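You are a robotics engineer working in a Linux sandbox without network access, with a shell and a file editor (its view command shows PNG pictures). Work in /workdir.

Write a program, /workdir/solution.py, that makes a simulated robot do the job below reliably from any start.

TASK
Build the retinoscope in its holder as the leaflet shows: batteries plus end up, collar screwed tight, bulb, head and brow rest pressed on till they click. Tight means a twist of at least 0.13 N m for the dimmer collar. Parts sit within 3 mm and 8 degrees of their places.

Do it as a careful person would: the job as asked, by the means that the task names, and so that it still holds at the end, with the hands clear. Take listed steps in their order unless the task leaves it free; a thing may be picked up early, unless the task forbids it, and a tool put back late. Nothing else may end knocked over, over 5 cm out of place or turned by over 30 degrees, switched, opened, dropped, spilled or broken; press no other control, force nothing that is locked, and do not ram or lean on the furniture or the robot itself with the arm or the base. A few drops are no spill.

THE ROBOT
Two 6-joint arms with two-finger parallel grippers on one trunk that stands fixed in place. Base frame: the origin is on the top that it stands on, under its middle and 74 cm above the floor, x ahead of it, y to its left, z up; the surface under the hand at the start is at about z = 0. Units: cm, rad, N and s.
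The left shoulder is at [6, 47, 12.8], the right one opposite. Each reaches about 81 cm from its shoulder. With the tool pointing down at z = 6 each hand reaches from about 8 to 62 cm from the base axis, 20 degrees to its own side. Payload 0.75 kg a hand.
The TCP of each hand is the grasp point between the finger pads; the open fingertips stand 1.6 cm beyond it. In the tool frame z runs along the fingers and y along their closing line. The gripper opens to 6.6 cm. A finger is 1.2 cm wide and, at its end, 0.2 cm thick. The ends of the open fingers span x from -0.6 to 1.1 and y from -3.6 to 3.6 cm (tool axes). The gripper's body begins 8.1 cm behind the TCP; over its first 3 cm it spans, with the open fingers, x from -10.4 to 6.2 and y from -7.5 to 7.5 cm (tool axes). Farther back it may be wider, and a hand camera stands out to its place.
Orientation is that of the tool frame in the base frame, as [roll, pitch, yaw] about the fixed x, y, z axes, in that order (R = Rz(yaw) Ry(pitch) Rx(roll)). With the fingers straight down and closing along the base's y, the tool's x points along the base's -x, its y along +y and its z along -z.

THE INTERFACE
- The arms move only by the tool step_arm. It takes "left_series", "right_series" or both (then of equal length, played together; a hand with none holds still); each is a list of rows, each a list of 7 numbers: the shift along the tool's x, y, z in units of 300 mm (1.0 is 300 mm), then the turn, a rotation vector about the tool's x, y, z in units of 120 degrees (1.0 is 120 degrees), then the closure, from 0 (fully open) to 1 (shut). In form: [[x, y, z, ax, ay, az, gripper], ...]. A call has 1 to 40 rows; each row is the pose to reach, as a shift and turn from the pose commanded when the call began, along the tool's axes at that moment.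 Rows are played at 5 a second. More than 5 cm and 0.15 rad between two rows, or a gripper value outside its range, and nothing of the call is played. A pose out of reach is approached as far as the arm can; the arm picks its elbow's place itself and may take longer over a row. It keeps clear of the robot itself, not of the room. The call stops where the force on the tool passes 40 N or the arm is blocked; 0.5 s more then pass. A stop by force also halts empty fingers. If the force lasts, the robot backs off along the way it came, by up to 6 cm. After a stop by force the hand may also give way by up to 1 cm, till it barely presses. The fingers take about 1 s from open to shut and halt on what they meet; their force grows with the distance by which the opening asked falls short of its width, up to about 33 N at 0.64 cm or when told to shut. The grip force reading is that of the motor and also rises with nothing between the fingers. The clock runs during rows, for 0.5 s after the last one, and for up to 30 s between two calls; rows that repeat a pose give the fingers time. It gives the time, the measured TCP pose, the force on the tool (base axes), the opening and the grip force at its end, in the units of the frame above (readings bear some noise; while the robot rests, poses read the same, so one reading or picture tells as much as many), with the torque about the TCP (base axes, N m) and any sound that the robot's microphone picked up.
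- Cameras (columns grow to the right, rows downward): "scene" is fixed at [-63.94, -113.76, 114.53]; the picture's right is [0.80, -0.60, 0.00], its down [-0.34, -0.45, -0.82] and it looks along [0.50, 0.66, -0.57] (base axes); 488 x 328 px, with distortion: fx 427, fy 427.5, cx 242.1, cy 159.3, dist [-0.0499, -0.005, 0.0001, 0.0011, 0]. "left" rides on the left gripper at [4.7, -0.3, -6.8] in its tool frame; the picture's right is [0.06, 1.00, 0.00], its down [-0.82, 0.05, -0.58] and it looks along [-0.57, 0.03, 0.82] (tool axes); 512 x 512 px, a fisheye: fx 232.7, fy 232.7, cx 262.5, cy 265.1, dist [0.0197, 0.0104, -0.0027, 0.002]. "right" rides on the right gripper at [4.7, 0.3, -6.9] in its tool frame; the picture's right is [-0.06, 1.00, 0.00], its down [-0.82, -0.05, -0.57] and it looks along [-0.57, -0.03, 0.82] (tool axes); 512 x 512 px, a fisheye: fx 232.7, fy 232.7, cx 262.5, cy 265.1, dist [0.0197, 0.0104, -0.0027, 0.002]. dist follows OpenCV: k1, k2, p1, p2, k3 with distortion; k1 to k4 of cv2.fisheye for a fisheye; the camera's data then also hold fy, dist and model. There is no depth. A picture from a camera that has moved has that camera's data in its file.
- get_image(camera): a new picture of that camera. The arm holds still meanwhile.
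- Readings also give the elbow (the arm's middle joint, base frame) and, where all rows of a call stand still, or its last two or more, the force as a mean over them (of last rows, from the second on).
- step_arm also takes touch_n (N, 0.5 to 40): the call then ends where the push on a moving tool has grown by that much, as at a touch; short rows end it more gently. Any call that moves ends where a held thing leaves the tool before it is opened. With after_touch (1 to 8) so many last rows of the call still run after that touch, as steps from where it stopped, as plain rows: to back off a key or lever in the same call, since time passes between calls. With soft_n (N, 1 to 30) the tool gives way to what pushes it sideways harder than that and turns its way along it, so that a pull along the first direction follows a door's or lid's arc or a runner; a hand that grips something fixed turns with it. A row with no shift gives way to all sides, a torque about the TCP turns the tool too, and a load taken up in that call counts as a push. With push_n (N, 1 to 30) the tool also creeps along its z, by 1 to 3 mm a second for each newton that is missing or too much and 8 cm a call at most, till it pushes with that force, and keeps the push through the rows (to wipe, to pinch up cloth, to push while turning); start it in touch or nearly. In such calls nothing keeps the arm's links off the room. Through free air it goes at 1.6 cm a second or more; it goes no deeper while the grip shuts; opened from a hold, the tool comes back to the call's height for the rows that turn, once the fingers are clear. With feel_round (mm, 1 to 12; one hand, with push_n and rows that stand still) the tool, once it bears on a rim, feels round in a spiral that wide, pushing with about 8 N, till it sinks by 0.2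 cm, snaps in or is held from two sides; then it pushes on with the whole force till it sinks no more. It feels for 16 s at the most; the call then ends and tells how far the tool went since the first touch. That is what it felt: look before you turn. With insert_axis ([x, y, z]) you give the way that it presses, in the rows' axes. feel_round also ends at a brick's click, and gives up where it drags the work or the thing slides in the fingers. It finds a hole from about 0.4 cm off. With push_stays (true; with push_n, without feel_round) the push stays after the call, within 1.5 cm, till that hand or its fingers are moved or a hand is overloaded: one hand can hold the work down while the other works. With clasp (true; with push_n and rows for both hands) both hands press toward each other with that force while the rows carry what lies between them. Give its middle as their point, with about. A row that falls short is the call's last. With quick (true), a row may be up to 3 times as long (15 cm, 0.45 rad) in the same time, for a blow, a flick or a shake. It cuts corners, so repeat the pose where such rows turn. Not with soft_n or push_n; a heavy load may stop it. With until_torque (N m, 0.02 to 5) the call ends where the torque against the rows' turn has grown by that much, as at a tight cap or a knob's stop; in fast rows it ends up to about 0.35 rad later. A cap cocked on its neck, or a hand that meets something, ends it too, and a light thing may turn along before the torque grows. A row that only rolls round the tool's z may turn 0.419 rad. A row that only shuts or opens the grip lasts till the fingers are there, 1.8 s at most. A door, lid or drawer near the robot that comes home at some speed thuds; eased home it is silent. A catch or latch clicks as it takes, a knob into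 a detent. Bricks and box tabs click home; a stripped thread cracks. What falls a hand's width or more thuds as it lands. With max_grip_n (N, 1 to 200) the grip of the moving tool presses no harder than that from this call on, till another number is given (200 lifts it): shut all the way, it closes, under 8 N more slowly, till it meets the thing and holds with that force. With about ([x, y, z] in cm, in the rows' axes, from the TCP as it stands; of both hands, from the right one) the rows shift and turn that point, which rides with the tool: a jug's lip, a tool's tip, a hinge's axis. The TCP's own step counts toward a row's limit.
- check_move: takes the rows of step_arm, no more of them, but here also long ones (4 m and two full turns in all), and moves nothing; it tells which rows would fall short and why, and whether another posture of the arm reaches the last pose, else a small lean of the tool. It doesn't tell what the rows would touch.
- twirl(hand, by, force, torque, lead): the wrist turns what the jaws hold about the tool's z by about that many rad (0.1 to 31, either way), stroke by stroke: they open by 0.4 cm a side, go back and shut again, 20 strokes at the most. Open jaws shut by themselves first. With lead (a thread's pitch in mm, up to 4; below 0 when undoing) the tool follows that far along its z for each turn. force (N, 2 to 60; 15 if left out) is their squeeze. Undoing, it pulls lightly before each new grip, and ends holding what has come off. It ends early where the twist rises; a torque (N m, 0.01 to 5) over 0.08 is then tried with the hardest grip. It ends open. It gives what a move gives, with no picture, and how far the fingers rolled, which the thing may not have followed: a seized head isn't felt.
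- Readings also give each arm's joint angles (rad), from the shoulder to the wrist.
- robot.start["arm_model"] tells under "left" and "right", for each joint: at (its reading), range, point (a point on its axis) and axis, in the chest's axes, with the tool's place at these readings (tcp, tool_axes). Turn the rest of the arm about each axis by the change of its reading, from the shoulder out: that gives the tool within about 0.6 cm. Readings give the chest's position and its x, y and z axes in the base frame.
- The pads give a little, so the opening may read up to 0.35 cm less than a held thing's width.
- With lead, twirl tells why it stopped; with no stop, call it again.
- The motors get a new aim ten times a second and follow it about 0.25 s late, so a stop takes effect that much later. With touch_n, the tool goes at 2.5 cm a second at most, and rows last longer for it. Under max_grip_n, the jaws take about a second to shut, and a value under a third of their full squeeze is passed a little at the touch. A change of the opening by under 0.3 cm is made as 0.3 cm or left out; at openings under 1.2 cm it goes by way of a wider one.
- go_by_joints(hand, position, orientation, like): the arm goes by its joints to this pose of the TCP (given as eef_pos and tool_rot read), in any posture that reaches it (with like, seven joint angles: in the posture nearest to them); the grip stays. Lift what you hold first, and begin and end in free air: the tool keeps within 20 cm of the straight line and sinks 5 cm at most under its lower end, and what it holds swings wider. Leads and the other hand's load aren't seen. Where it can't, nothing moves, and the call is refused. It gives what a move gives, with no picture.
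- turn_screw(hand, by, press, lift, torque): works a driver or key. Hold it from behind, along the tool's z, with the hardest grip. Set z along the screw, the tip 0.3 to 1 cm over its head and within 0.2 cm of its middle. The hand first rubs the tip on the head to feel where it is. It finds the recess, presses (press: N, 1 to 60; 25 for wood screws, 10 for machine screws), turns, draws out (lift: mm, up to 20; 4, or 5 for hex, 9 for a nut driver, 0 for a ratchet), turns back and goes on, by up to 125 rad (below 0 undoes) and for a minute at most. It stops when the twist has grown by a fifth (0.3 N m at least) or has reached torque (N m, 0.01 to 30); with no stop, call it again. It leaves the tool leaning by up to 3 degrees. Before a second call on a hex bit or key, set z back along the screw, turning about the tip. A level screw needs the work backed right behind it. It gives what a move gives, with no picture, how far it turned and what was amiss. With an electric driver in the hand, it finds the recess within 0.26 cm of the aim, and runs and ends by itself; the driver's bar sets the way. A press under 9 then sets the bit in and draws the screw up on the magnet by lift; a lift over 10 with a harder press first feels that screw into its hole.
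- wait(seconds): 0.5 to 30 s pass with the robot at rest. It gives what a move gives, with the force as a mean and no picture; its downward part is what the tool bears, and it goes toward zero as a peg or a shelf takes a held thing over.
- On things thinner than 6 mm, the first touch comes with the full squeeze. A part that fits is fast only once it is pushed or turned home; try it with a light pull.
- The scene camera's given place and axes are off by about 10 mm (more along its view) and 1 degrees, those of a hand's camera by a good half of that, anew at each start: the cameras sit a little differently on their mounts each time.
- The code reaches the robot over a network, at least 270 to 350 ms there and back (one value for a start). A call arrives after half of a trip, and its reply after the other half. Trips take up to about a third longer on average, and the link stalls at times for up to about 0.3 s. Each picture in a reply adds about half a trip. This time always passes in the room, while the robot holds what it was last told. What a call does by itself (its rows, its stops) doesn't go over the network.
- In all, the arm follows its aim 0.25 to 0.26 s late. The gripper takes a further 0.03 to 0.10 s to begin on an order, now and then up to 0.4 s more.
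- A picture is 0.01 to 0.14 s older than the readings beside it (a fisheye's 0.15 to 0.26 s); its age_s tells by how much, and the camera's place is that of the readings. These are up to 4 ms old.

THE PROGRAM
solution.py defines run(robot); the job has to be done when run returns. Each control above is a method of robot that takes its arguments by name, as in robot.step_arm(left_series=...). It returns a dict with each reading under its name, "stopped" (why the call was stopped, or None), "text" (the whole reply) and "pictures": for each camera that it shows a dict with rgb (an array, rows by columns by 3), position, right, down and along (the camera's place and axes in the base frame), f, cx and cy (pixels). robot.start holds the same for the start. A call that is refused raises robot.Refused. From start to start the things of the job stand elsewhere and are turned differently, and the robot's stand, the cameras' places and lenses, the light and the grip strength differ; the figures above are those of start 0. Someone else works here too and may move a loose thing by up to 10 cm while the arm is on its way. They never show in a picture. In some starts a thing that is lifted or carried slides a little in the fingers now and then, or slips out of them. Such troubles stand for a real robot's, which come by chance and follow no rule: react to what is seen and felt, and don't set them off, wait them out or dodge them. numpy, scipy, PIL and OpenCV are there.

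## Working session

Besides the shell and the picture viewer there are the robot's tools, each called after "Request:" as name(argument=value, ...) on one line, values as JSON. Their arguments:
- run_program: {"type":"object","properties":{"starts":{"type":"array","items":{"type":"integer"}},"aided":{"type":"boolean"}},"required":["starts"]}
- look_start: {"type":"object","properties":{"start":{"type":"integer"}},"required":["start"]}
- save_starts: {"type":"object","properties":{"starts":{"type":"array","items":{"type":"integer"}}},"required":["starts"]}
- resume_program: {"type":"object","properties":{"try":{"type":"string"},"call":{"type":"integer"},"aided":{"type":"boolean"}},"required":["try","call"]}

Start 0 reads:
clock: 0.0
left_eef_pos: [39.59, 46.95, 24.9]
left_tool_rot: [3.14, -0.014, 3.142]
left_contact_force: [-0.8, 0.9, -0.2]
left_ft_torque: [0.01, 0.04, -0.01]
left_gripper_width: 6.61
left_grip_force: 0.1
left_joint angles: [0.003, -0.066, 0.0, 1.58, -0.002, 1.642, 0.002]
left_elbow: [9.9, 47.0, 43.11]
right_eef_pos: [28.27, -37.7, 25.56]
right_tool_rot: [-3.136, -0.011, -3.14]
right_contact_force: [0.3, 0.4, 0.1]
right_ft_torque: [0.02, -0.01, -0.04]
right_gripper_width: 6.61
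right_grip_force: 0.1
right_joint angles: [0.396, -0.377, 0.0, 1.861, 0.0, 1.672, 0.394]
right_elbow: [0.9, -49.11, 42.9]
chest position: [0.03, 0.01, 12.78]
chest axes: [[1.0, 0.0004, 0.0], [-0.0004, 1.0, 0.0], [0.0, 0.0, 1.0]]
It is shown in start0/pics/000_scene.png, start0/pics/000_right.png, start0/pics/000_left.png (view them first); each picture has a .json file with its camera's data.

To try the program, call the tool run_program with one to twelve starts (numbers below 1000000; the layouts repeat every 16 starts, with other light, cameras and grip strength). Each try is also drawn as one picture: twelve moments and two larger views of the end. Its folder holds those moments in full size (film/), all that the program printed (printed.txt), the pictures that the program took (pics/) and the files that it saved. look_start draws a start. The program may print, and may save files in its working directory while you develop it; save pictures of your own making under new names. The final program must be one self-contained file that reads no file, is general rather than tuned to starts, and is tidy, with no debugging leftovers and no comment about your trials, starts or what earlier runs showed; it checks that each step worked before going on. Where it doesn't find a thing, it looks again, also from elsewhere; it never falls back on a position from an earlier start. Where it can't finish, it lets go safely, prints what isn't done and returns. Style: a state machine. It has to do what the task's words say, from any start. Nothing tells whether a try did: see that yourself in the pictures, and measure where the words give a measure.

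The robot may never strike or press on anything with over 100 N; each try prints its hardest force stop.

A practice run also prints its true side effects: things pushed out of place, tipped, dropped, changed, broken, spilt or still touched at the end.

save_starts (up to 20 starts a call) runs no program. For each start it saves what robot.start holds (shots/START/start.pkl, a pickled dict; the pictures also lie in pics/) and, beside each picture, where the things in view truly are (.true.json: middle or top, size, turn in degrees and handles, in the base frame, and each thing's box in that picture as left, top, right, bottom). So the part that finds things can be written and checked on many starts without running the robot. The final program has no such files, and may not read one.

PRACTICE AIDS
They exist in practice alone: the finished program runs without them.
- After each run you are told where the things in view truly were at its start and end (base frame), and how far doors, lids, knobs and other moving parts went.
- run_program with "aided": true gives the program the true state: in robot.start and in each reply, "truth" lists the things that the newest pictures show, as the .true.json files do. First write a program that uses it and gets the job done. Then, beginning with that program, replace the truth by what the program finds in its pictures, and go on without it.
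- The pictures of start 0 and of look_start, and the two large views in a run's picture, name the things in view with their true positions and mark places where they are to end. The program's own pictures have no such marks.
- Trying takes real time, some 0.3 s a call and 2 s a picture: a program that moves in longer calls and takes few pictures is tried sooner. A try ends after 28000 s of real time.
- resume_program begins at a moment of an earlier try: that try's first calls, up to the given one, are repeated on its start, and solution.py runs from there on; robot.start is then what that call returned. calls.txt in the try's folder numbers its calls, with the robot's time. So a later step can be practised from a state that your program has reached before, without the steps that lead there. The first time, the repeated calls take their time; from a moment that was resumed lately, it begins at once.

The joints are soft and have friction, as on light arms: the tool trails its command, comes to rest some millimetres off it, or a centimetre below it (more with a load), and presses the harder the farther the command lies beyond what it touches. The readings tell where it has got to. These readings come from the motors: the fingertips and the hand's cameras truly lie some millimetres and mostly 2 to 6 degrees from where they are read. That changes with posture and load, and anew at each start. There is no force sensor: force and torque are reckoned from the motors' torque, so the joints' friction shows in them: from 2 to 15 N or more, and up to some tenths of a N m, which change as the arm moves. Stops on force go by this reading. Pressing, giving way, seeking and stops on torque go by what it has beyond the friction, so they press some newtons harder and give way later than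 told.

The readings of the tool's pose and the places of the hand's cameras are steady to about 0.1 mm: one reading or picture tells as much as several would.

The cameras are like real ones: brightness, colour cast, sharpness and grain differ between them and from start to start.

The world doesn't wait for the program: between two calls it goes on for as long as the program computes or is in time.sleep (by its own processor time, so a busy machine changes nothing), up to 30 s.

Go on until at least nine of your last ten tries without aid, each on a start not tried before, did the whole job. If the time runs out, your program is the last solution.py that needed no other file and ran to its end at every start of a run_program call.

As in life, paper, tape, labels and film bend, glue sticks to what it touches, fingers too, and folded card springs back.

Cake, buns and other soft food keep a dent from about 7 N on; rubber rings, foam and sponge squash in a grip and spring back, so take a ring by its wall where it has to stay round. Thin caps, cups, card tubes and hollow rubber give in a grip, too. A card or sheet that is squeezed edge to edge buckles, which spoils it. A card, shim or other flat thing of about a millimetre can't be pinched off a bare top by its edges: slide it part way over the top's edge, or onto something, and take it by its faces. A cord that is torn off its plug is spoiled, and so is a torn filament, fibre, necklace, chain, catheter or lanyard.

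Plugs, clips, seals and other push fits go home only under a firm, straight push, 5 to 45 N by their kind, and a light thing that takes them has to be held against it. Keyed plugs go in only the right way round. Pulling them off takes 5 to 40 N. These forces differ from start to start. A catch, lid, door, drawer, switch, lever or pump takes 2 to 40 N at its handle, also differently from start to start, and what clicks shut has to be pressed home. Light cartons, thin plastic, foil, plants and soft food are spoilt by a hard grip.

```bash
cd /workdir; ls -laR . | head -50; nproc; free -g; python3 -V; cat start0/pics/*.json
```

```text
.:
total 16
drwxr-xr-x  4 agent agent 4096 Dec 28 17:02 .
drwxr-xr-x 22 root  root  4096 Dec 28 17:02 ..
drwxr-xr-x  2 agent agent 4096 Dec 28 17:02 pics
drwxr-xr-x  3 agent agent 4096 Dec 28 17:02 start0

./pics:
total 8
drwxr-xr-x 2 agent agent 4096 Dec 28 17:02 .
drwxr-xr-x 4 agent agent 4096 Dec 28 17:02 ..

./start0:
total 12
drwxr-xr-x 3 agent agent 4096 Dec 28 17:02 .
drwxr-xr-x 4 agent agent 4096 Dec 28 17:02 ..
drwxr-xr-x 2 agent agent 4096 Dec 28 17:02 pics

./start0/pics:
total 992
drwxr-xr-x 2 agent agent   4096 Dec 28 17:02 .
drwxr-xr-x 3 agent agent   4096 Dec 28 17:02 ..
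-rw-r--r-- 1 agent agent    270 Jan  1  1970 000_left.json
-rw-r--r-- 1 agent agent 316945 Jan  1  1970 000_left.png
-rw-r--r-- 1 agent agent    273 Jan  1  1970 000_right.json
-rw-r--r-- 1 agent agent 397134 Jan  1  1970 000_right.png
-rw-r--r-- 1 agent agent    277 Jan  1  1970 000_scene.json
-rw-r--r-- 1 agent agent 277937 Jan  1  1970 000_scene.png
2
               total        used        free      shared  buff/cache   available
Mem:               3           0           3           0           0           3
Swap:              0           0           0
Python 3.13.15
{"position": [34.99, 46.61, 31.77], "right": [-0.0605, 0.9982, 0.0029], "down": [0.8241, 0.0484, 0.5643], "along": [0.5631, 0.0365, -0.8256], "f": 232.7, "cx": 262.5, "cy": 265.1, "fy": 232.7, "dist": [0.0197, 0.0104, -0.0027, 0.002], "model": "fisheye", "age_s": 0.181}{"position": [23.58, -37.36, 32.38], "right": [0.0578, 0.9983, -0.0048], "down": [0.8225, -0.0448, 0.5669], "along": [0.5658, -0.0367, -0.8238], "f": 232.7, "cx": 262.5, "cy": 265.1, "fy": 232.7, "dist": [0.0197, 0.0104, -0.0027, 0.002], "model": "fisheye", "age_s": 0.232}{"position": [-63.94, -113.76, 114.53], "right": [0.7963, -0.6049, 0.0], "down": [-0.3432, -0.4517, -0.8235], "along": [0.4982, 0.6557, -0.5673], "f": 427.0, "cx": 242.1, "cy": 159.3, "fy": 427.5, "dist": [-0.0499, -0.005, 0.0001, 0.0011, 0], "model": "radial", "age_s": 0.031}
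```

View /workdir/start0/pics/000_scene.png

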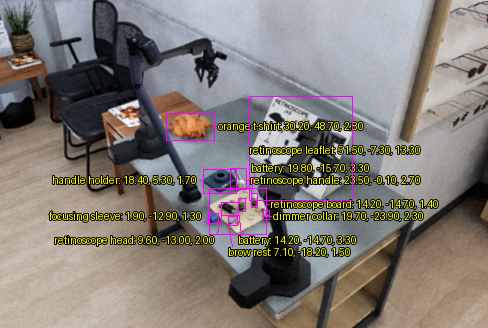

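View /workdir/start0/pics/000_right.png

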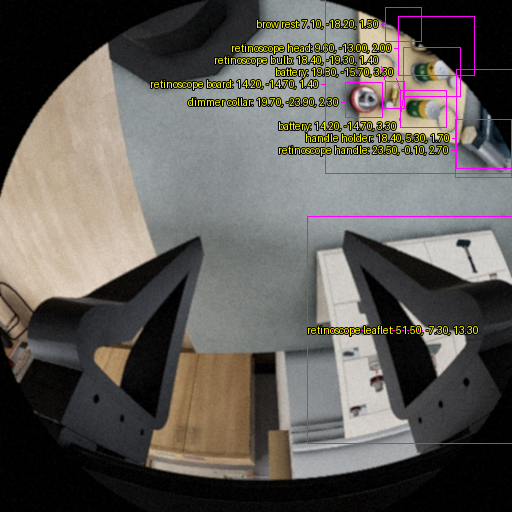

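View /workdir/start0/pics/000_left.png

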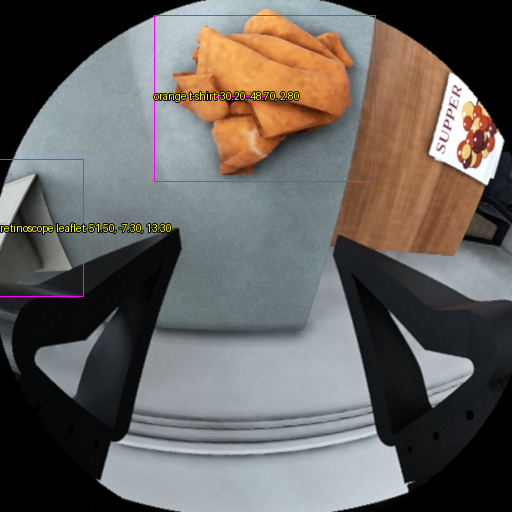

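Request:
save_starts(starts=[0,1,2,3,4,5,6,7,8,9,10,11,12,13,14,15])

```text
shots/0: start.pkl, pics/000_scene.true.json, pics/000_right.true.json, pics/000_left.true.json
shots/1: start.pkl, pics/000_scene.true.json, pics/000_right.true.json, pics/000_left.true.json
shots/2: start.pkl, pics/000_scene.true.json, pics/000_right.true.json, pics/000_left.true.json
shots/3: start.pkl, pics/000_scene.true.json, pics/000_right.true.json, pics/000_left.true.json
shots/4: start.pkl, pics/000_scene.true.json, pics/000_right.true.json, pics/000_left.true.json
shots/5: start.pkl, pics/000_scene.true.json, pics/000_right.true.json, pics/000_left.true.json
shots/6: start.pkl, pics/000_scene.true.json, pics/000_right.true.json, pics/000_left.true.json
shots/7: start.pkl, pics/000_scene.true.json, pics/000_right.true.json, pics/000_left.true.json
shots/8: start.pkl, pics/000_scene.true.json, pics/000_right.true.json, pics/000_left.true.json
shots/9: start.pkl, pics/000_scene.true.json, pics/000_right.true.json, pics/000_left.true.json
shots/10: start.pkl, pics/000_scene.true.json, pics/000_right.true.json, pics/000_left.true.json
shots/11: start.pkl, pics/000_scene.true.json, pics/000_right.true.json, pics/000_left.true.json
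shots/12: start.pkl, pics/000_scene.true.json, pics/000_right.true.json, pics/000_left.true.json
shots/13: start.pkl, pics/000_scene.true.json, pics/000_right.true.json, pics/000_left.true.json
shots/14: start.pkl, pics/000_scene.true.json, pics/000_right.true.json, pics/000_left.true.json
shots/15: start.pkl, pics/000_scene.true.json, pics/000_right.true.json, pics/000_left.true.json
```

Request:
look_start(start=1)

```text
clock: 0.0
left_eef_pos: [28.79, -0.98, 21.35]
left_tool_rot: [3.13, -0.005, 3.136]
left_contact_force: [-0.9, 0.7, -1.7]
left_ft_torque: [-0.09, -0.02, 0.01]
left_gripper_width: 6.61
left_grip_force: 0.1
left_joint angles: [1.127, 0.855, 0.0, 0.257, 0.0, 2.046, 1.122]
left_elbow: [17.4, 22.99, 28.01]
right_eef_pos: [28.44, -30.7, 31.68]
right_tool_rot: [-3.133, -0.01, -3.14]
right_contact_force: [0.3, 0.0, 0.4]
right_ft_torque: [0.0, 0.03, -0.02]
right_gripper_width: 6.61
right_grip_force: 0.1
right_joint angles: [0.628, -0.223, 0.0, 1.515, 0.0, 1.864, 0.627]
right_elbow: [5.3, -47.51, 43.39]
chest position: [-0.01, 0.0, 12.8]
chest axes: [[1.0, 0.0, 0.0], [0.0, 1.0, 0.0], [0.0, 0.0, 1.0]]
pictures: runs/002_start1/pics/000_scene.png, runs/002_start1/pics/000_right.png, runs/002_start1/pics/000_left.png
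```

```bash
cd /workdir; for f in shots/0/pics/*.true.json; do echo $f; cat $f; echo; done; python3 -c "
import pickle
s=pickle.load(open('shots/0/start.pkl','rb'))
for k,v in s.items():
    if k=='pictures':
        for c,p in v.items(): print(c,{a:(b if a!='rgb' else b.shape) for a,b in p.items()})
    else: print(k,repr(v))
"; pip list 2>/dev/null
```

```text
shots/0/pics/000_left.true.json
{"time_s": 0.0, "things": [{"name": "handle holder", "centre": [18.4, 5.3, 1.7], "size": [12.0, 11.0, 3.4], "yaw": 9.0, "tilt": 0, "foot_top_z": [0.0, 3.4]}, {"name": "retinoscope handle", "centre": [23.5, -0.1, 2.7], "size": [3.2, 3.7, 10.8], "yaw": -25.0, "tilt": 88, "foot_top_z": [0.5, 5.0]}, {"name": "battery", "centre": [14.2, -14.7, 3.3], "size": [2.6, 2.6, 5.0], "yaw": -90.0, "tilt": 0, "foot_top_z": [0.8, 5.8]}, {"name": "battery", "centre": [19.8, -15.7, 3.3], "size": [2.6, 2.6, 5.0], "yaw": -172.0, "tilt": 0, "foot_top_z": [0.8, 5.8]}, {"name": "focusing sleeve", "centre": [1.9, -12.9, 1.3], "size": [2.8, 2.8, 3.0], "yaw": 97.0, "tilt": 90, "foot_top_z": [-0.4, 3.0]}, {"name": "dimmer collar", "centre": [19.7, -23.9, 2.3], "size": [3.8, 3.8, 3.0], "yaw": -102.0, "tilt": 0, "foot_top_z": [0.8, 3.8]}, {"name": "retinoscope bulb", "centre": [18.4, -19.3, 1.4], "size": [1.2, 1.2, 3.2], "yaw": 88.0, "tilt": 90, "foot_top_z": [0.7, 2.1]}, {"name": "retinoscope head", "centre": [9.6, -13.0, 2.0], "size": [3.0, 2.5, 6.8], "yaw": -168.0, "tilt": 92, "foot_top_z": [0.7, 3.4]}, {"name": "brow rest", "centre": [7.1, -18.2, 1.5], "size": [4.4, 1.4, 1.8], "yaw": 14.0, "tilt": 90, "foot_top_z": [0.8, 2.2]}, {"name": "orange t-shirt", "centre": [30.2, 48.7, 2.8], "corners": [[21.1, 56.5, 1.3], [28.6, 37.7, 1.1], [41.8, 43.9, 0.7], [30.6, 58.7, 3.8]], "top_z": 7.3, "own_corners": [[23.9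, 50.5, 0.2], [26.7, 41.8, 0.2], [29.8, 39.1, 0.1], [25.8, 56.9, 0.1]], "lies_open": 0.2, "neck": [40.1, 46.6, 0.2], "box": [154, 15, 375, 181]}, {"name": "retinoscope board", "centre": [14.2, -14.7, 1.4], "size": [19.0, 19.0, 2.8], "yaw": -90.0, "tilt": 0, "foot_top_z": [0.0, 2.8]}, {"name": "retinoscope leaflet", "centre": [51.5, -7.3, 13.3], "size": [42.0, 19.3, 26.5], "yaw": -85.0, "tilt": 0, "foot_top_z": [0.0, 26.5], "box": [-12, 159, 83, 296]}]}
shots/0/pics/000_right.true.json
{"time_s": 0.0, "things": [{"name": "handle holder", "centre": [18.4, 5.3, 1.7], "size": [12.0, 11.0, 3.4], "yaw": 9.0, "tilt": 0, "foot_top_z": [0.0, 3.4], "box": [456, 69, 527, 168]}, {"name": "retinoscope handle", "centre": [23.5, -0.1, 2.7], "size": [3.2, 3.7, 10.8], "yaw": -25.0, "tilt": 88, "foot_top_z": [0.5, 5.0], "box": [455, 119, 511, 177]}, {"name": "battery", "centre": [14.2, -14.7, 3.3], "size": [2.6, 2.6, 5.0], "yaw": -90.0, "tilt": 0, "foot_top_z": [0.8, 5.8], "box": [403, 47, 460, 96]}, {"name": "battery", "centre": [19.8, -15.7, 3.3], "size": [2.6, 2.6, 5.0], "yaw": -172.0, "tilt": 0, "foot_top_z": [0.8, 5.8], "box": [400, 90, 446, 127]}, {"name": "focusing sleeve", "centre": [1.9, -12.9, 1.3], "size": [2.8, 2.8, 3.0], "yaw": 97.0, "tilt": 90, "foot_top_z": [-0.4, 3.0]}, {"name": "dimmer collar", "centre": [19.7, -23.9, 2.3], "size": [3.8, 3.8, 3.0], "yaw": -102.0, "tilt": 0, "foot_top_z": [0.8, 3.8], "box": [345, 82, 382, 117]}, {"name": "retinoscope bulb", "centre": [18.4, -19.3, 1.4], "size": [1.2, 1.2, 3.2], "yaw": 88.0, "tilt": 90, "foot_top_z": [0.7, 2.1], "box": [385, 81, 404, 108]}, {"name": "retinoscope head", "centre": [9.6, -13.0, 2.0], "size": [3.0, 2.5, 6.8], "yaw": -168.0, "tilt": 92, "foot_top_z": [0.7, 3.4], "box": [398, 16, 474, 75]}, {"name": "brow rest",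 "centre": [7.1, -18.2, 1.5], "size": [4.4, 1.4, 1.8], "yaw": 14.0, "tilt": 90, "foot_top_z": [0.8, 2.2], "box": [385, 7, 421, 41]}, {"name": "orange t-shirt", "centre": [30.2, 48.7, 2.8], "corners": [[21.1, 56.5, 1.3], [28.6, 37.7, 1.1], [41.8, 43.9, 0.7], [30.6, 58.7, 3.8]], "top_z": 7.3, "own_corners": [[23.9, 50.5, 0.2], [26.7, 41.8, 0.2], [29.8, 39.1, 0.1], [25.8, 56.9, 0.1]], "lies_open": 0.2, "neck": [40.1, 46.6, 0.2]}, {"name": "retinoscope board", "centre": [14.2, -14.7, 1.4], "size": [19.0, 19.0, 2.8], "yaw": -90.0, "tilt": 0, "foot_top_z": [0.0, 2.8], "box": [325, -6, 519, 173]}, {"name": "retinoscope leaflet", "centre": [51.5, -7.3, 13.3], "size": [42.0, 19.3, 26.5], "yaw": -85.0, "tilt": 0, "foot_top_z": [0.0, 26.5], "box": [307, 216, 537, 443]}]}
shots/0/pics/000_scene.true.json
{"time_s": 0.0, "things": [{"name": "handle holder", "centre": [18.4, 5.3, 1.7], "size": [12.0, 11.0, 3.4], "yaw": 9.0, "tilt": 0, "foot_top_z": [0.0, 3.4], "box": [203, 169, 236, 193]}, {"name": "retinoscope handle", "centre": [23.5, -0.1, 2.7], "size": [3.2, 3.7, 10.8], "yaw": -25.0, "tilt": 88, "foot_top_z": [0.5, 5.0], "box": [230, 168, 246, 189]}, {"name": "battery", "centre": [14.2, -14.7, 3.3], "size": [2.6, 2.6, 5.0], "yaw": -90.0, "tilt": 0, "foot_top_z": [0.8, 5.8], "box": [238, 198, 245, 211]}, {"name": "battery", "centre": [19.8, -15.7, 3.3], "size": [2.6, 2.6, 5.0], "yaw": -172.0, "tilt": 0, "foot_top_z": [0.8, 5.8], "box": [251, 193, 257, 207]}, {"name": "focusing sleeve", "centre": [1.9, -12.9, 1.3], "size": [2.8, 2.8, 3.0], "yaw": 97.0, "tilt": 90, "foot_top_z": [-0.4, 3.0], "box": [208, 213, 218, 223]}, {"name": "dimmer collar", "centre": [19.7, -23.9, 2.3], "size": [3.8, 3.8, 3.0], "yaw": -102.0, "tilt": 0, "foot_top_z": [0.8, 3.8], "box": [263, 210, 269, 219]}, {"name":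 "retinoscope bulb", "centre": [18.4, -19.3, 1.4], "size": [1.2, 1.2, 3.2], "yaw": 88.0, "tilt": 90, "foot_top_z": [0.7, 2.1]}, {"name": "retinoscope head", "centre": [9.6, -13.0, 2.0], "size": [3.0, 2.5, 6.8], "yaw": -168.0, "tilt": 92, "foot_top_z": [0.7, 3.4], "box": [221, 202, 238, 215]}, {"name": "brow rest", "centre": [7.1, -18.2, 1.5], "size": [4.4, 1.4, 1.8], "yaw": 14.0, "tilt": 90, "foot_top_z": [0.8, 2.2], "box": [228, 216, 237, 225]}, {"name": "orange t-shirt", "centre": [30.2, 48.7, 2.8], "corners": [[21.1, 56.5, 1.3], [28.6, 37.7, 1.1], [41.8, 43.9, 0.7], [30.6, 58.7, 3.8]], "top_z": 7.3, "own_corners": [[23.9, 50.5, 0.2], [26.7, 41.8, 0.2], [29.8, 39.1, 0.1], [25.8, 56.9, 0.1]], "lies_open": 0.2, "neck": [40.1, 46.6, 0.2], "box": [166, 113, 214, 140]}, {"name": "retinoscope board", "centre": [14.2, -14.7, 1.4], "size": [19.0, 19.0, 2.8], "yaw": -90.0, "tilt": 0, "foot_top_z": [0.0, 2.8], "box": [209, 188, 266, 234]}, {"name": "retinoscope leaflet", "centre": [51.5, -7.3, 13.3], "size": [42.0, 19.3, 26.5], "yaw": -85.0, "tilt": 0, "foot_top_z": [0.0, 26.5], "box": [249, 96, 352, 200]}]}
stopped None
text 'clock: 0.0\nleft_eef_pos: [39.59, 46.95, 24.9]\nleft_tool_rot: [3.14, -0.014, 3.142]\nleft_contact_force: [-0.8, 0.9, -0.2]\nleft_ft_torque: [0.01, 0.04, -0.01]\nleft_gripper_width: 6.61\nleft_grip_force: 0.1\nleft_joint angles: [0.003, -0.066, 0.0, 1.58, -0.002, 1.642, 0.002]\nleft_elbow: [9.9, 47.0, 43.11]\nright_eef_pos: [28.27, -37.7, 25.56]\nright_tool_rot: [-3.136, -0.011, -3.14]\nright_contact_force: [0.3, 0.4, 0.1]\nright_ft_torque: [0.02, -0.01, -0.04]\nright_gripper_width: 6.61\nright_grip_force: 0.1\nright_joint angles: [0.396, -0.377, 0.0, 1.861, 0.0, 1.672, 0.394]\nright_elbow: [0.9, -49.11, 42.9]\nchest position: [0.03, 0.01, 12.78]\nchest axes: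 [[1.0, 0.0004, 0.0], [-0.0004, 1.0, 0.0], [0.0, 0.0, 1.0]]'
clock 0.0
left_eef_pos [39.59, 46.95, 24.9]
left_tool_rot [3.14, -0.014, 3.142]
left_contact_force [-0.8, 0.9, -0.2]
left_ft_torque [0.01, 0.04, -0.01]
left_gripper_width 6.61
left_grip_force 0.1
left_joint angles [0.003, -0.066, 0.0, 1.58, -0.002, 1.642, 0.002]
left_elbow [9.9, 47.0, 43.11]
right_eef_pos [28.27, -37.7, 25.56]
right_tool_rot [-3.136, -0.011, -3.14]
right_contact_force [0.3, 0.4, 0.1]
right_ft_torque [0.02, -0.01, -0.04]
right_gripper_width 6.61
right_grip_force 0.1
right_joint angles [0.396, -0.377, 0.0, 1.861, 0.0, 1.672, 0.394]
right_elbow [0.9, -49.11, 42.9]
chest position [0.03, 0.01, 12.78]
chest axes [[1.0, 0.0004, 0.0], [-0.0004, 1.0, 0.0], [0.0, 0.0, 1.0]]
scene {'position': array([ -63.94, -113.76,  114.53]), 'right': array([ 0.7963, -0.6049,  0.    ]), 'down': array([-0.3432, -0.4517, -0.8235]), 'along': array([ 0.4982,  0.6557, -0.5673]), 'f': 427.0, 'cx': 242.1, 'cy': 159.3, 'fy': 427.5, 'dist': array([-0.0499, -0.005 ,  0.0001,  0.0011,  0.    ]), 'model': 'radial', 'age_s': 0.031, 'rgb': (328, 488, 3)}
right {'position': array([ 23.58, -37.36,  32.38]), 'right': array([ 0.0578,  0.9983, -0.0048]), 'down': array([ 0.8225, -0.0448,  0.5669]), 'along': array([ 0.5658, -0.0367, -0.8238]), 'f': 232.7, 'cx': 262.5, 'cy': 265.1, 'fy': 232.7, 'dist': array([ 0.0197,  0.0104, -0.0027,  0.002 ]), 'model': 'fisheye', 'age_s': 0.232, 'rgb': (512, 512, 3)}
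left {'position': array([34.99, 46.61, 31.77]), 'right': array([-0.0605,  0.9982,  0.0029]), 'down': array([0.8241, 0.0484, 0.5643]), 'along': array([ 0.5631,  0.0365, -0.8256]), 'f': 232.7, 'cx': 262.5, 'cy': 265.1, 'fy': 232.7, 'dist': array([ 0.0197,  0.0104, -0.0027,  0.002 ]), 'model': 'fisheye', 'age_s': 0.181, 'rgb': (512, 512, 3)}
arm_model {'left': {'at': [0.00297, -0.06685, 0.0, 1.58005, -0.00122, 1.64288, 0.00244], 'range': [[-3.05433, 3.05433], [-1.81514, 1.22173], [0.0, 0.0], [0.03491, 3.10669], [-3.05433, 3.05433], [-1.8326, 2.19911], [-3.05433, 3.05433]], 'point': [[6.0, 47.0, -4.8], [6.0, 47.0, 0.0], [6.0, 47.0, 0.0], [9.94, 46.99, 30.33], [29.9, 46.93, 31.49], [39.89, 46.9, 32.06], [39.74, 46.91, 21.59]], 'axis': [[0.0, 0.0, -1.0], [0.003, 1.0, 0.0], [0.0, 0.0, 0.0], [0.003, 1.0, 0.0], [-0.9983, 0.003, -0.0576], [0.003, 1.0, 0.0012], [0.0144, -0.0013, 0.9999]], 'slides': [False, False, False, False, False, False, False], 'tcp': [39.61, 46.92, 12.09], 'tool_axes': [[-0.9999, -0.0003, 0.0136], [-0.0003, 1.0, 0.0013], [-0.0136, 0.0013, -0.9999]]}, 'right': {'at': [0.39602, -0.37769, 0.0, 1.86, -0.00017, 1.6715, 0.39357], 'range': [[-3.05433, 3.05433], [-1.81514, 1.22173], [0.0, 0.0], [0.03491, 3.10669], [-3.05433, 3.05433], [-1.8326, 2.19911], [-3.05433, 3.05433]], 'point': [[6.0, -47.0, -4.8], [6.0, -47.0, 0.0], [6.0, -47.0, 0.0], [0.9, -49.13, 30.09], [19.28, -41.45, 31.85], [28.47, -37.6, 32.73], [28.35, -37.66, 22.26]], 'axis': [[0.0, 0.0, 1.0], [-0.3858, 0.9226, 0.0], [0.0, 0.0, 0.0], [-0.3858, 0.9226, 0.0], [0.919, 0.3843, 0.0883], [-0.3857, 0.9226, -0.0002], [-0.0113, -0.005, -0.9999]], 'slides': [False, False, False, False, False, False, False], 'tcp': [28.25, -37.7, 12.76], 'tool_axes': [[-0.9999, -0.0016, 0.0105], [-0.0017, 1.0, -0.0049], [-0.0105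, -0.005, -0.9999]]}}
```

View /workdir/runs/002_start1/pics/000_scene.png

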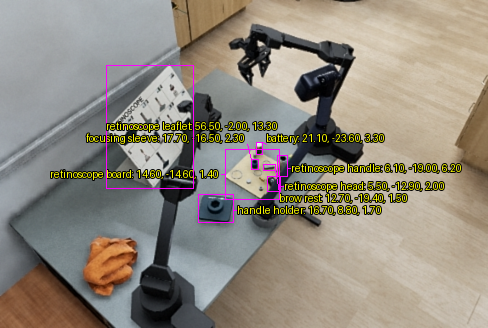

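View /workdir/runs/002_start1/pics/000_left.png

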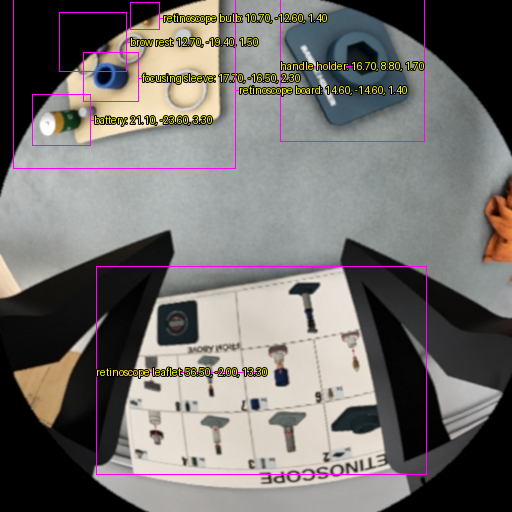

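```bash
cd /workdir; mkdir -p tmp; python3 -c "
import pickle,cv2,numpy as np
ims=[]
for i in range(16):
    s=pickle.load(open(f'shots/{i}/start.pkl','rb'))
    im=s['pictures']['scene']['rgb'][:,:,::-1].copy()
    im=cv2.resize(im,(488,328))
    cv2.putText(im,str(i),(5,20),0,0.7,(0,0,255),2)
    ims.append(im)
cv2.imwrite('tmp/scenes.png',np.vstack([np.hstack(ims[r*4:r*4+4]) for r in range(4)]))
"
```

```text
(no output)
```

View /workdir/tmp/scenes.png

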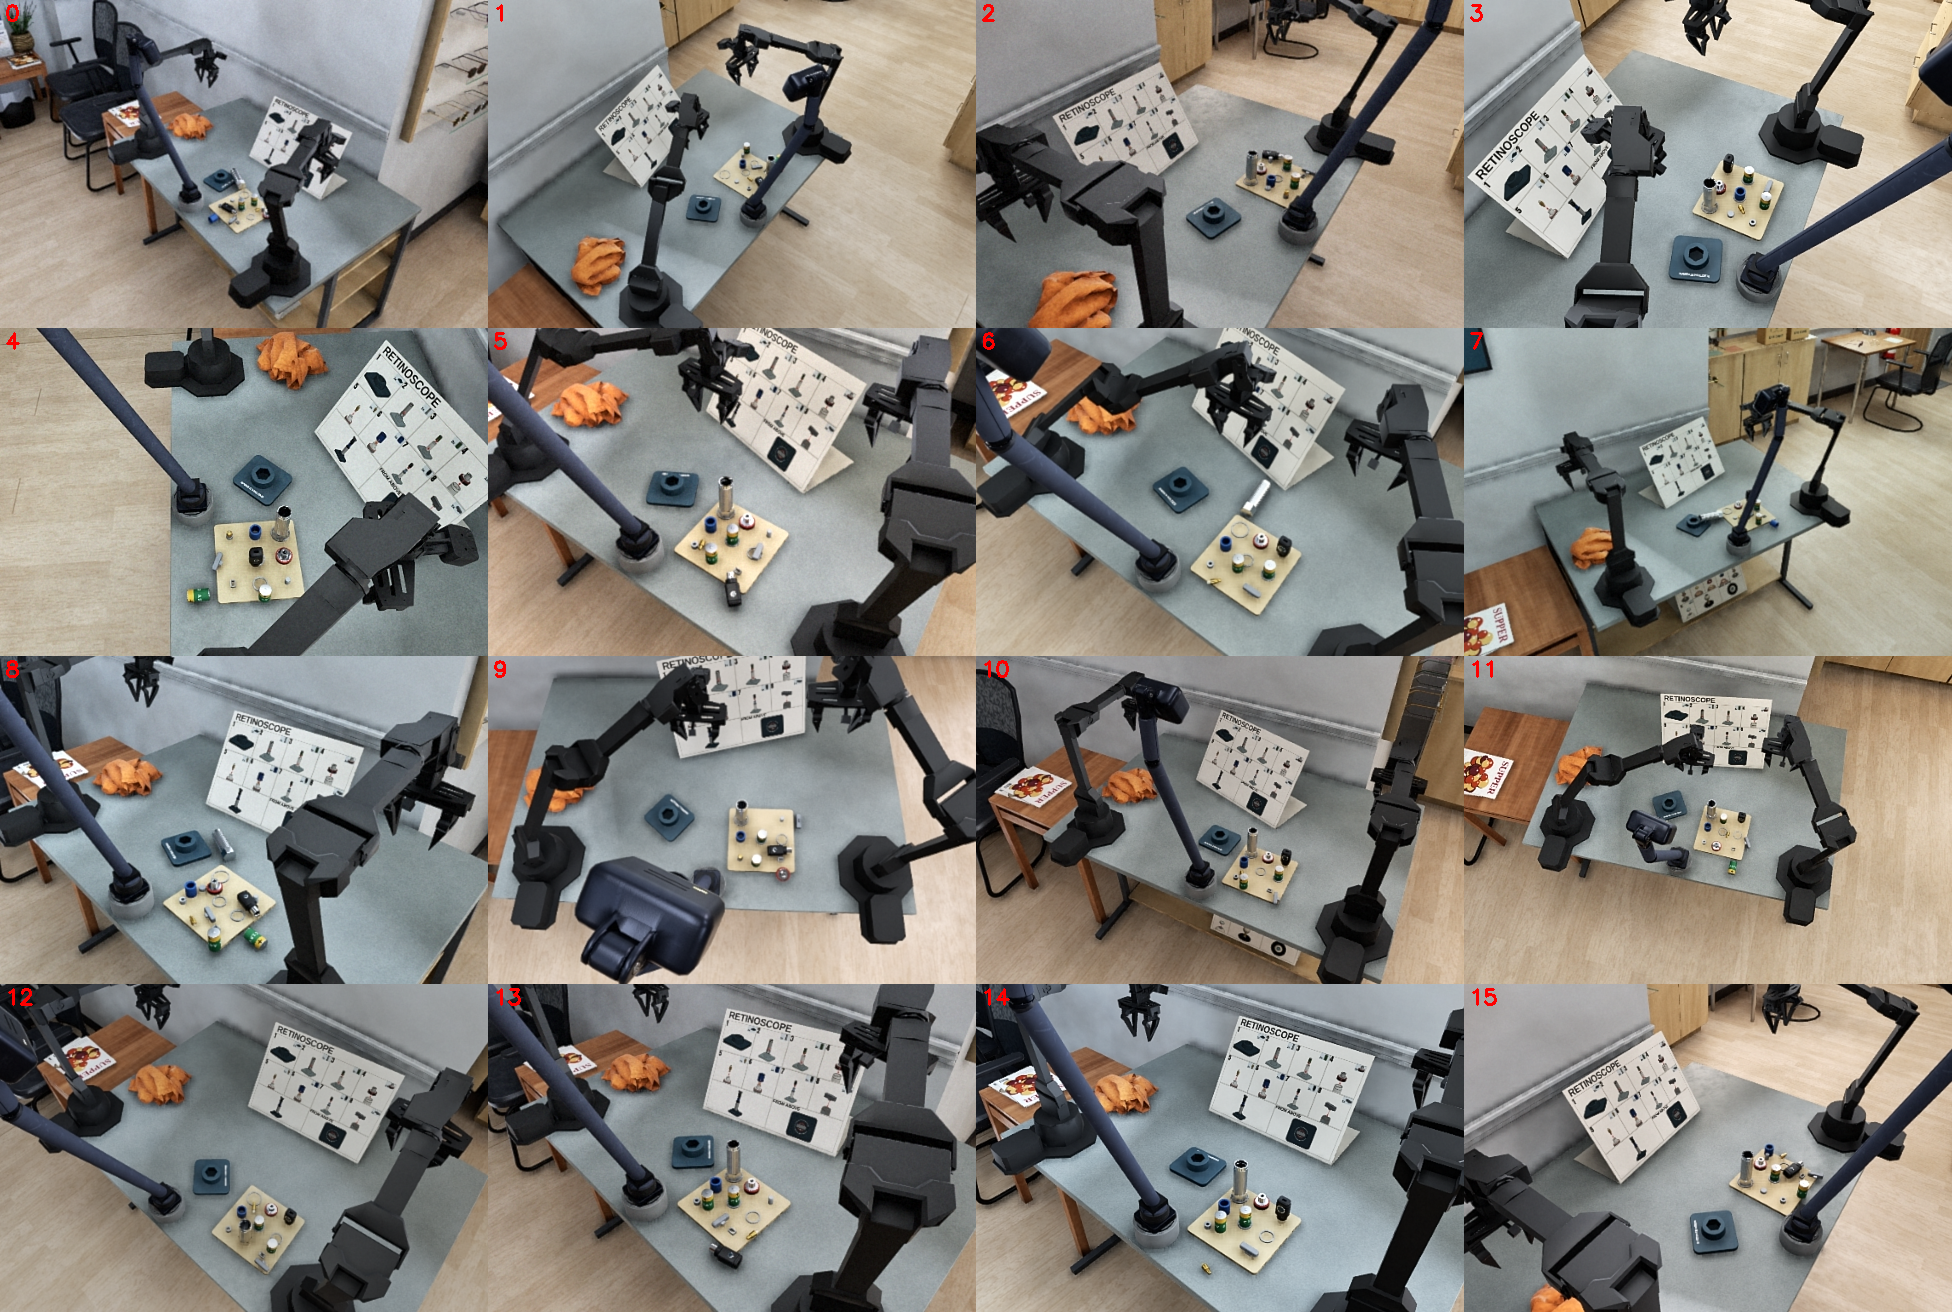

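```bash
cd /workdir
cat > solution.py <<'EOF'
import os, sys, time, pickle
import numpy as np
from scipy.spatial.transform import Rotation as Rot

def R_of(rpy): return Rot.from_euler('xyz', rpy).as_matrix()

class H:
    def __init__(s, robot, name):
        s.r, s.n = robot, name
        s.read(robot.start); s.cp, s.cR = s.p.copy(), s.R.copy(); s.g = 0
    def read(s, rep):
        s.p = np.array(rep[s.n+'_eef_pos']); s.R = R_of(rep[s.n+'_tool_rot']); s.rep = rep
    def move(s, p, R, **kw):
        p = np.array(p, float)
        d = s.cR.T @ (p - s.cp); w = Rot.from_matrix(s.cR.T @ R).as_rotvec()
        n = int(max(1, np.ceil(np.linalg.norm(d)/3), np.ceil(np.linalg.norm(w)/0.13)))
        rows = [list(d*k/n/30)+list(w*k/n/np.radians(120))+[s.g] for k in range(1, n+1)]
        rows += [rows[-1]]*2
        t=time.time()
        rep = s.r.step_arm(**{s.n+'_series': rows}, **kw)
        s.cp, s.cR = p, R
        s.read(rep)
        print('move', s.n, p.round(2), '->', s.p, 'rot err', np.degrees(Rot.from_matrix(s.R@R.T).as_rotvec()).round(2), rep['stopped'], list(rep['pictures']), round(time.time()-t,2))
        return rep

def tool(yaw, tilt):
    # yaw: heading in which the camera looks; tilt: fingers lean toward that heading
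    return Rot.from_euler('z', yaw, degrees=True).as_matrix() @ Rot.from_euler('y', -tilt, degrees=True).as_matrix() @ np.diag([-1., 1, -1])

def run(robot):
    print(os.getcwd(), os.listdir('.'))
    L, R = H(robot, 'left'), H(robot, 'right')
    pics = []
    def snap(h):
        rep = robot.get_image(camera=h.n); pics.append(rep); return rep
    rep = L.move([30, 8, 30], tool(0, 30)); print(rep['text'])
    rep = snap(L); print(rep['text'], rep.keys())
    for y in (8, -3, -14):
        L.move([44, y, 26], tool(0, 55)); snap(L)
        L.move([41, y, 17], tool(0, 45)); snap(L)
    L.move([28, 10, 25], tool(0, 0))
    L.move([25, 9, 10], tool(0, 0)); snap(L)
    L.move([28, 30, 25], tool(0, 0))
    R.move([22, -20, 22], tool(0, 0)); snap(R)
    R.move([14, -20, 20], tool(90, 0)); snap(R)
    R.move([13, -20, 14], tool(90, 0)); snap(R)
    R.move([13, -26, 11], tool(90, 20)); snap(R)
    pickle.dump(pics, open('pics.pkl', 'wb'))
EOF
```

```text
(no output)
```

Request:
run_program(starts=[3], aided=true)

```text
start 3: the program ran to its end; ended at 40 s after 26 calls; force stops 0; side effects: none; picture: runs/003_start3/film.png
truly, at the start (base frame, cm): handle holder middle [15.2, 1.3, 1.7], turned -160.0 degrees; retinoscope handle middle [18.5, -13.0, 6.2], turned -90.0 degrees; battery middle [5.6, -19.3, 3.3], turned 145.0 degrees; battery middle [12.6, -25.1, 3.3], turned -50.0 degrees; focusing sleeve middle [12.5, -19.1, 2.3], turned 90.0 degrees; dimmer collar middle [18.5, -19.0, 2.3], turned -90.0 degrees; retinoscope bulb middle [10.6, -15.7, 1.4], turned -134.0 degrees; retinoscope head middle [18.6, -25.0, 4.2], turned -90.0 degrees; brow rest middle [6.6, -24.6, 1.8], turned -90.0 degrees; retinoscope leaflet middle [54.1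, -5.3, 13.3], turned -86.0 degrees; retinoscope board middle [12.5, -19.1, 1.4], turned -90.0 degrees
truly, at the end (base frame, cm): handle holder middle [15.2, 1.3, 1.7], turned -160.0 degrees; retinoscope handle middle [18.5, -13.0, 6.2], turned -90.0 degrees; battery middle [5.6, -19.3, 3.3], turned 145.0 degrees; battery middle [12.6, -25.1, 3.3], turned -50.0 degrees; focusing sleeve middle [12.5, -19.1, 2.3], turned 90.0 degrees; dimmer collar middle [18.5, -19.0, 2.3], turned -90.0 degrees; retinoscope bulb middle [10.6, -15.7, 1.4], turned -134.0 degrees; retinoscope head middle [18.6, -25.0, 4.2], turned -90.0 degrees; brow rest middle [6.6, -24.6, 1.8], turned -90.0 degrees; retinoscope board middle [12.5, -19.1, 1.4], turned -90.0 degrees; orange t-shirt middle [30.2, 43.7, 2.8], its own corners (two of the hem, then the upper outer ends) [[23.9, 45.5, 0.2], [26.7, 36.8, 0.2], [29.8, 34.1, 0.1], [25.8, 51.9, 0.1]], the middle of its top edge [40.1, 41.6, 0.2], 20% lying open; retinoscope leaflet middle [54.1, -5.3, 13.3], turned -86.0 degrees
/workdir/runs/003_start3 ['.link', 'solution.py', 'printed.txt', 'pics']
move left [30.  8. 30.] -> [29.96  7.87 29.53] rot err [ 0.53  0.49 -0.02] None [] 1.51
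clock: 2.1
left_eef_pos: [29.96, 7.87, 29.53]
left_tool_rot: [3.131, 0.515, 3.136]
left_contact_force: [5.9, -15.4, 7.2]
left_mean force: [5.3, -14.12, 7.31]
left_ft_torque: [0.19, 0.21, 0.09]
left_gripper_width: 6.59
left_grip_force: 0.1
left_joint angles: [1.227, 0.22, 0.0, 1.145, -0.485, 1.593, 1.166]
left_elbow: [10.19, 35.3, 40.8]
right_eef_pos: [31.45, -39.13, 30.38]
right_tool_rot: [-3.14, -0.012, -3.14]
right_contact_force: [0.7, 1.0, 0.6]
right_mean force: [1.29, 0.72, 1.35]
right_ft_torque: [-0.1, 0.18, -0.07]
right_gripper_width: 6.59
right_grip_force: 0.1
right_joint angles: [0.298, -0.271, 0.0, 1.604, 0.002, 1.822, 0.297]
right_elbow: [3.8, -47.71, 43.31]
left joints allow a turn about the tool's z of: [4.189, -1.745]
chest position: [0.02, -0.0, 12.79]
chest axes: [[1.0, 0.0, 0.0], [0.0, 1.0, 0.0], [0.0, 0.0, 1.0]]
taken dict_keys(['stopped', 'text', 'taken', 'truth', 'pictures'])
move left [44.  8. 26.] -> [43.64  8.11 26.55] rot err [-0.75  0.28  0.06] None [] 1.68
move left [41.  8. 17.] -> [41.14  8.27 17.84] rot err [-0.79 -0.5   0.21] None [] 1.52
move left [44. -3. 26.] -> [43.82 -3.11 25.91] rot err [-0.29  0.4  -0.02] None [] 1.56
move left [41. -3. 17.] -> [41.29 -3.08 15.71] rot err [1.08 0.19 0.07] None [] 1.58
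move left [ 44. -14.  26.] -> [41.83 -6.1  19.59] rot err [-0.25  7.62 -0.09] None [] 1.1
move left [ 41. -14.  17.] -> [37.75 -5.92  9.48] rot err [1.44 7.74 0.13] None [] 1.56
move left [28. 10. 25.] -> [25.79 17.82 20.15] rot err [-0.19  7.11 -0.31] None [] 2.35
move left [25.  9. 10.] -> [21.2  16.95  6.42] rot err [-0.99  6.59 -0.32] None [] 1.64
move left [28. 30. 25.] -> [25.57 38.1  19.97] rot err [-0.76  8.02 -0.27] None [] 2.32
move right [ 22. -20.  22.] -> [ 21.94 -20.28  21.8 ] rot err [-0.38 -0.23 -0.09] None [] 2.19
move right [ 14. -20.  20.] -> [ 14.12 -19.91  19.78] rot err [-0.8  -0.49 -0.18] None [] 2.78
move right [ 13. -20.  14.] -> [ 13.16 -19.98  14.18] rot err [-0.12 -0.72 -0.13] None [] 1.38
move right [ 13. -26.  11.] -> [ 13.12 -25.9   10.93] rot err [-0.81 -0.36 -0.14] None [] 1.37
```

```bash
cd /workdir; ls runs/003_start3 runs/003_start3/pics runs/003_start3/film; cat runs/003_start3/calls.txt | cut -c1-200 | head -12; python3 -c "
import pickle,cv2,numpy as np
P=pickle.load(open('runs/003_start3/pics.pkl','rb'))
for i,p in enumerate(P):
    im=list(p['pictures'].values())[0]['rgb'][:,:,::-1]
    cv2.imwrite(f'tmp/a{i}.png',cv2.resize(im[::-1,::-1],None,fx=2,fy=2,interpolation=cv2.INTER_CUBIC))
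ims=[list(p['pictures'].values())[0]['rgb'][::-1,::-1,::-1] for p in P]
cv2.imwrite('tmp/m.png',np.vstack([np.hstack(ims[r*3:r*3+3]) for r in range(2)]))
print(P[0]['taken'])
"
```

```text
runs/003_start3:
calls.txt
film
film.png
pics
pics.pkl
printed.txt
solution.py

runs/003_start3/film:
00_0s.png
01_5s.png
02_5s.png
03_10s.png
04_17s.png
05_17s.png
06_23s.png
07_23s.png
08_30s.png
09_37s.png
10_37s.png
11_40s.png

runs/003_start3/pics:
000_left.json
000_left.png
000_right.json
000_right.png
000_scene.json
000_scene.png
002_left.json
002_left.png
004_left.json
004_left.png
007_left.json
007_left.png
009_left.json
009_left.png
012_left.json
012_left.png
014_left.json
014_left.png
017_left.json
017_left.png
021_left.json
021_left.png
025_right.json
025_right.png
027_right.json
027_right.png
030_right.json
030_right.png
032_right.json
032_right.png
1 2.1 s step_arm
2 2.4 s get_image
3 4.8 s step_arm
4 5.1 s get_image
5 7.3 s step_arm
6 7.7 s get_image
7 10.1 s step_arm
8 10.4 s get_image
9 12.6 s step_arm
10 12.9 s get_image
11 14.5 s step_arm
12 14.8 s get_image
```

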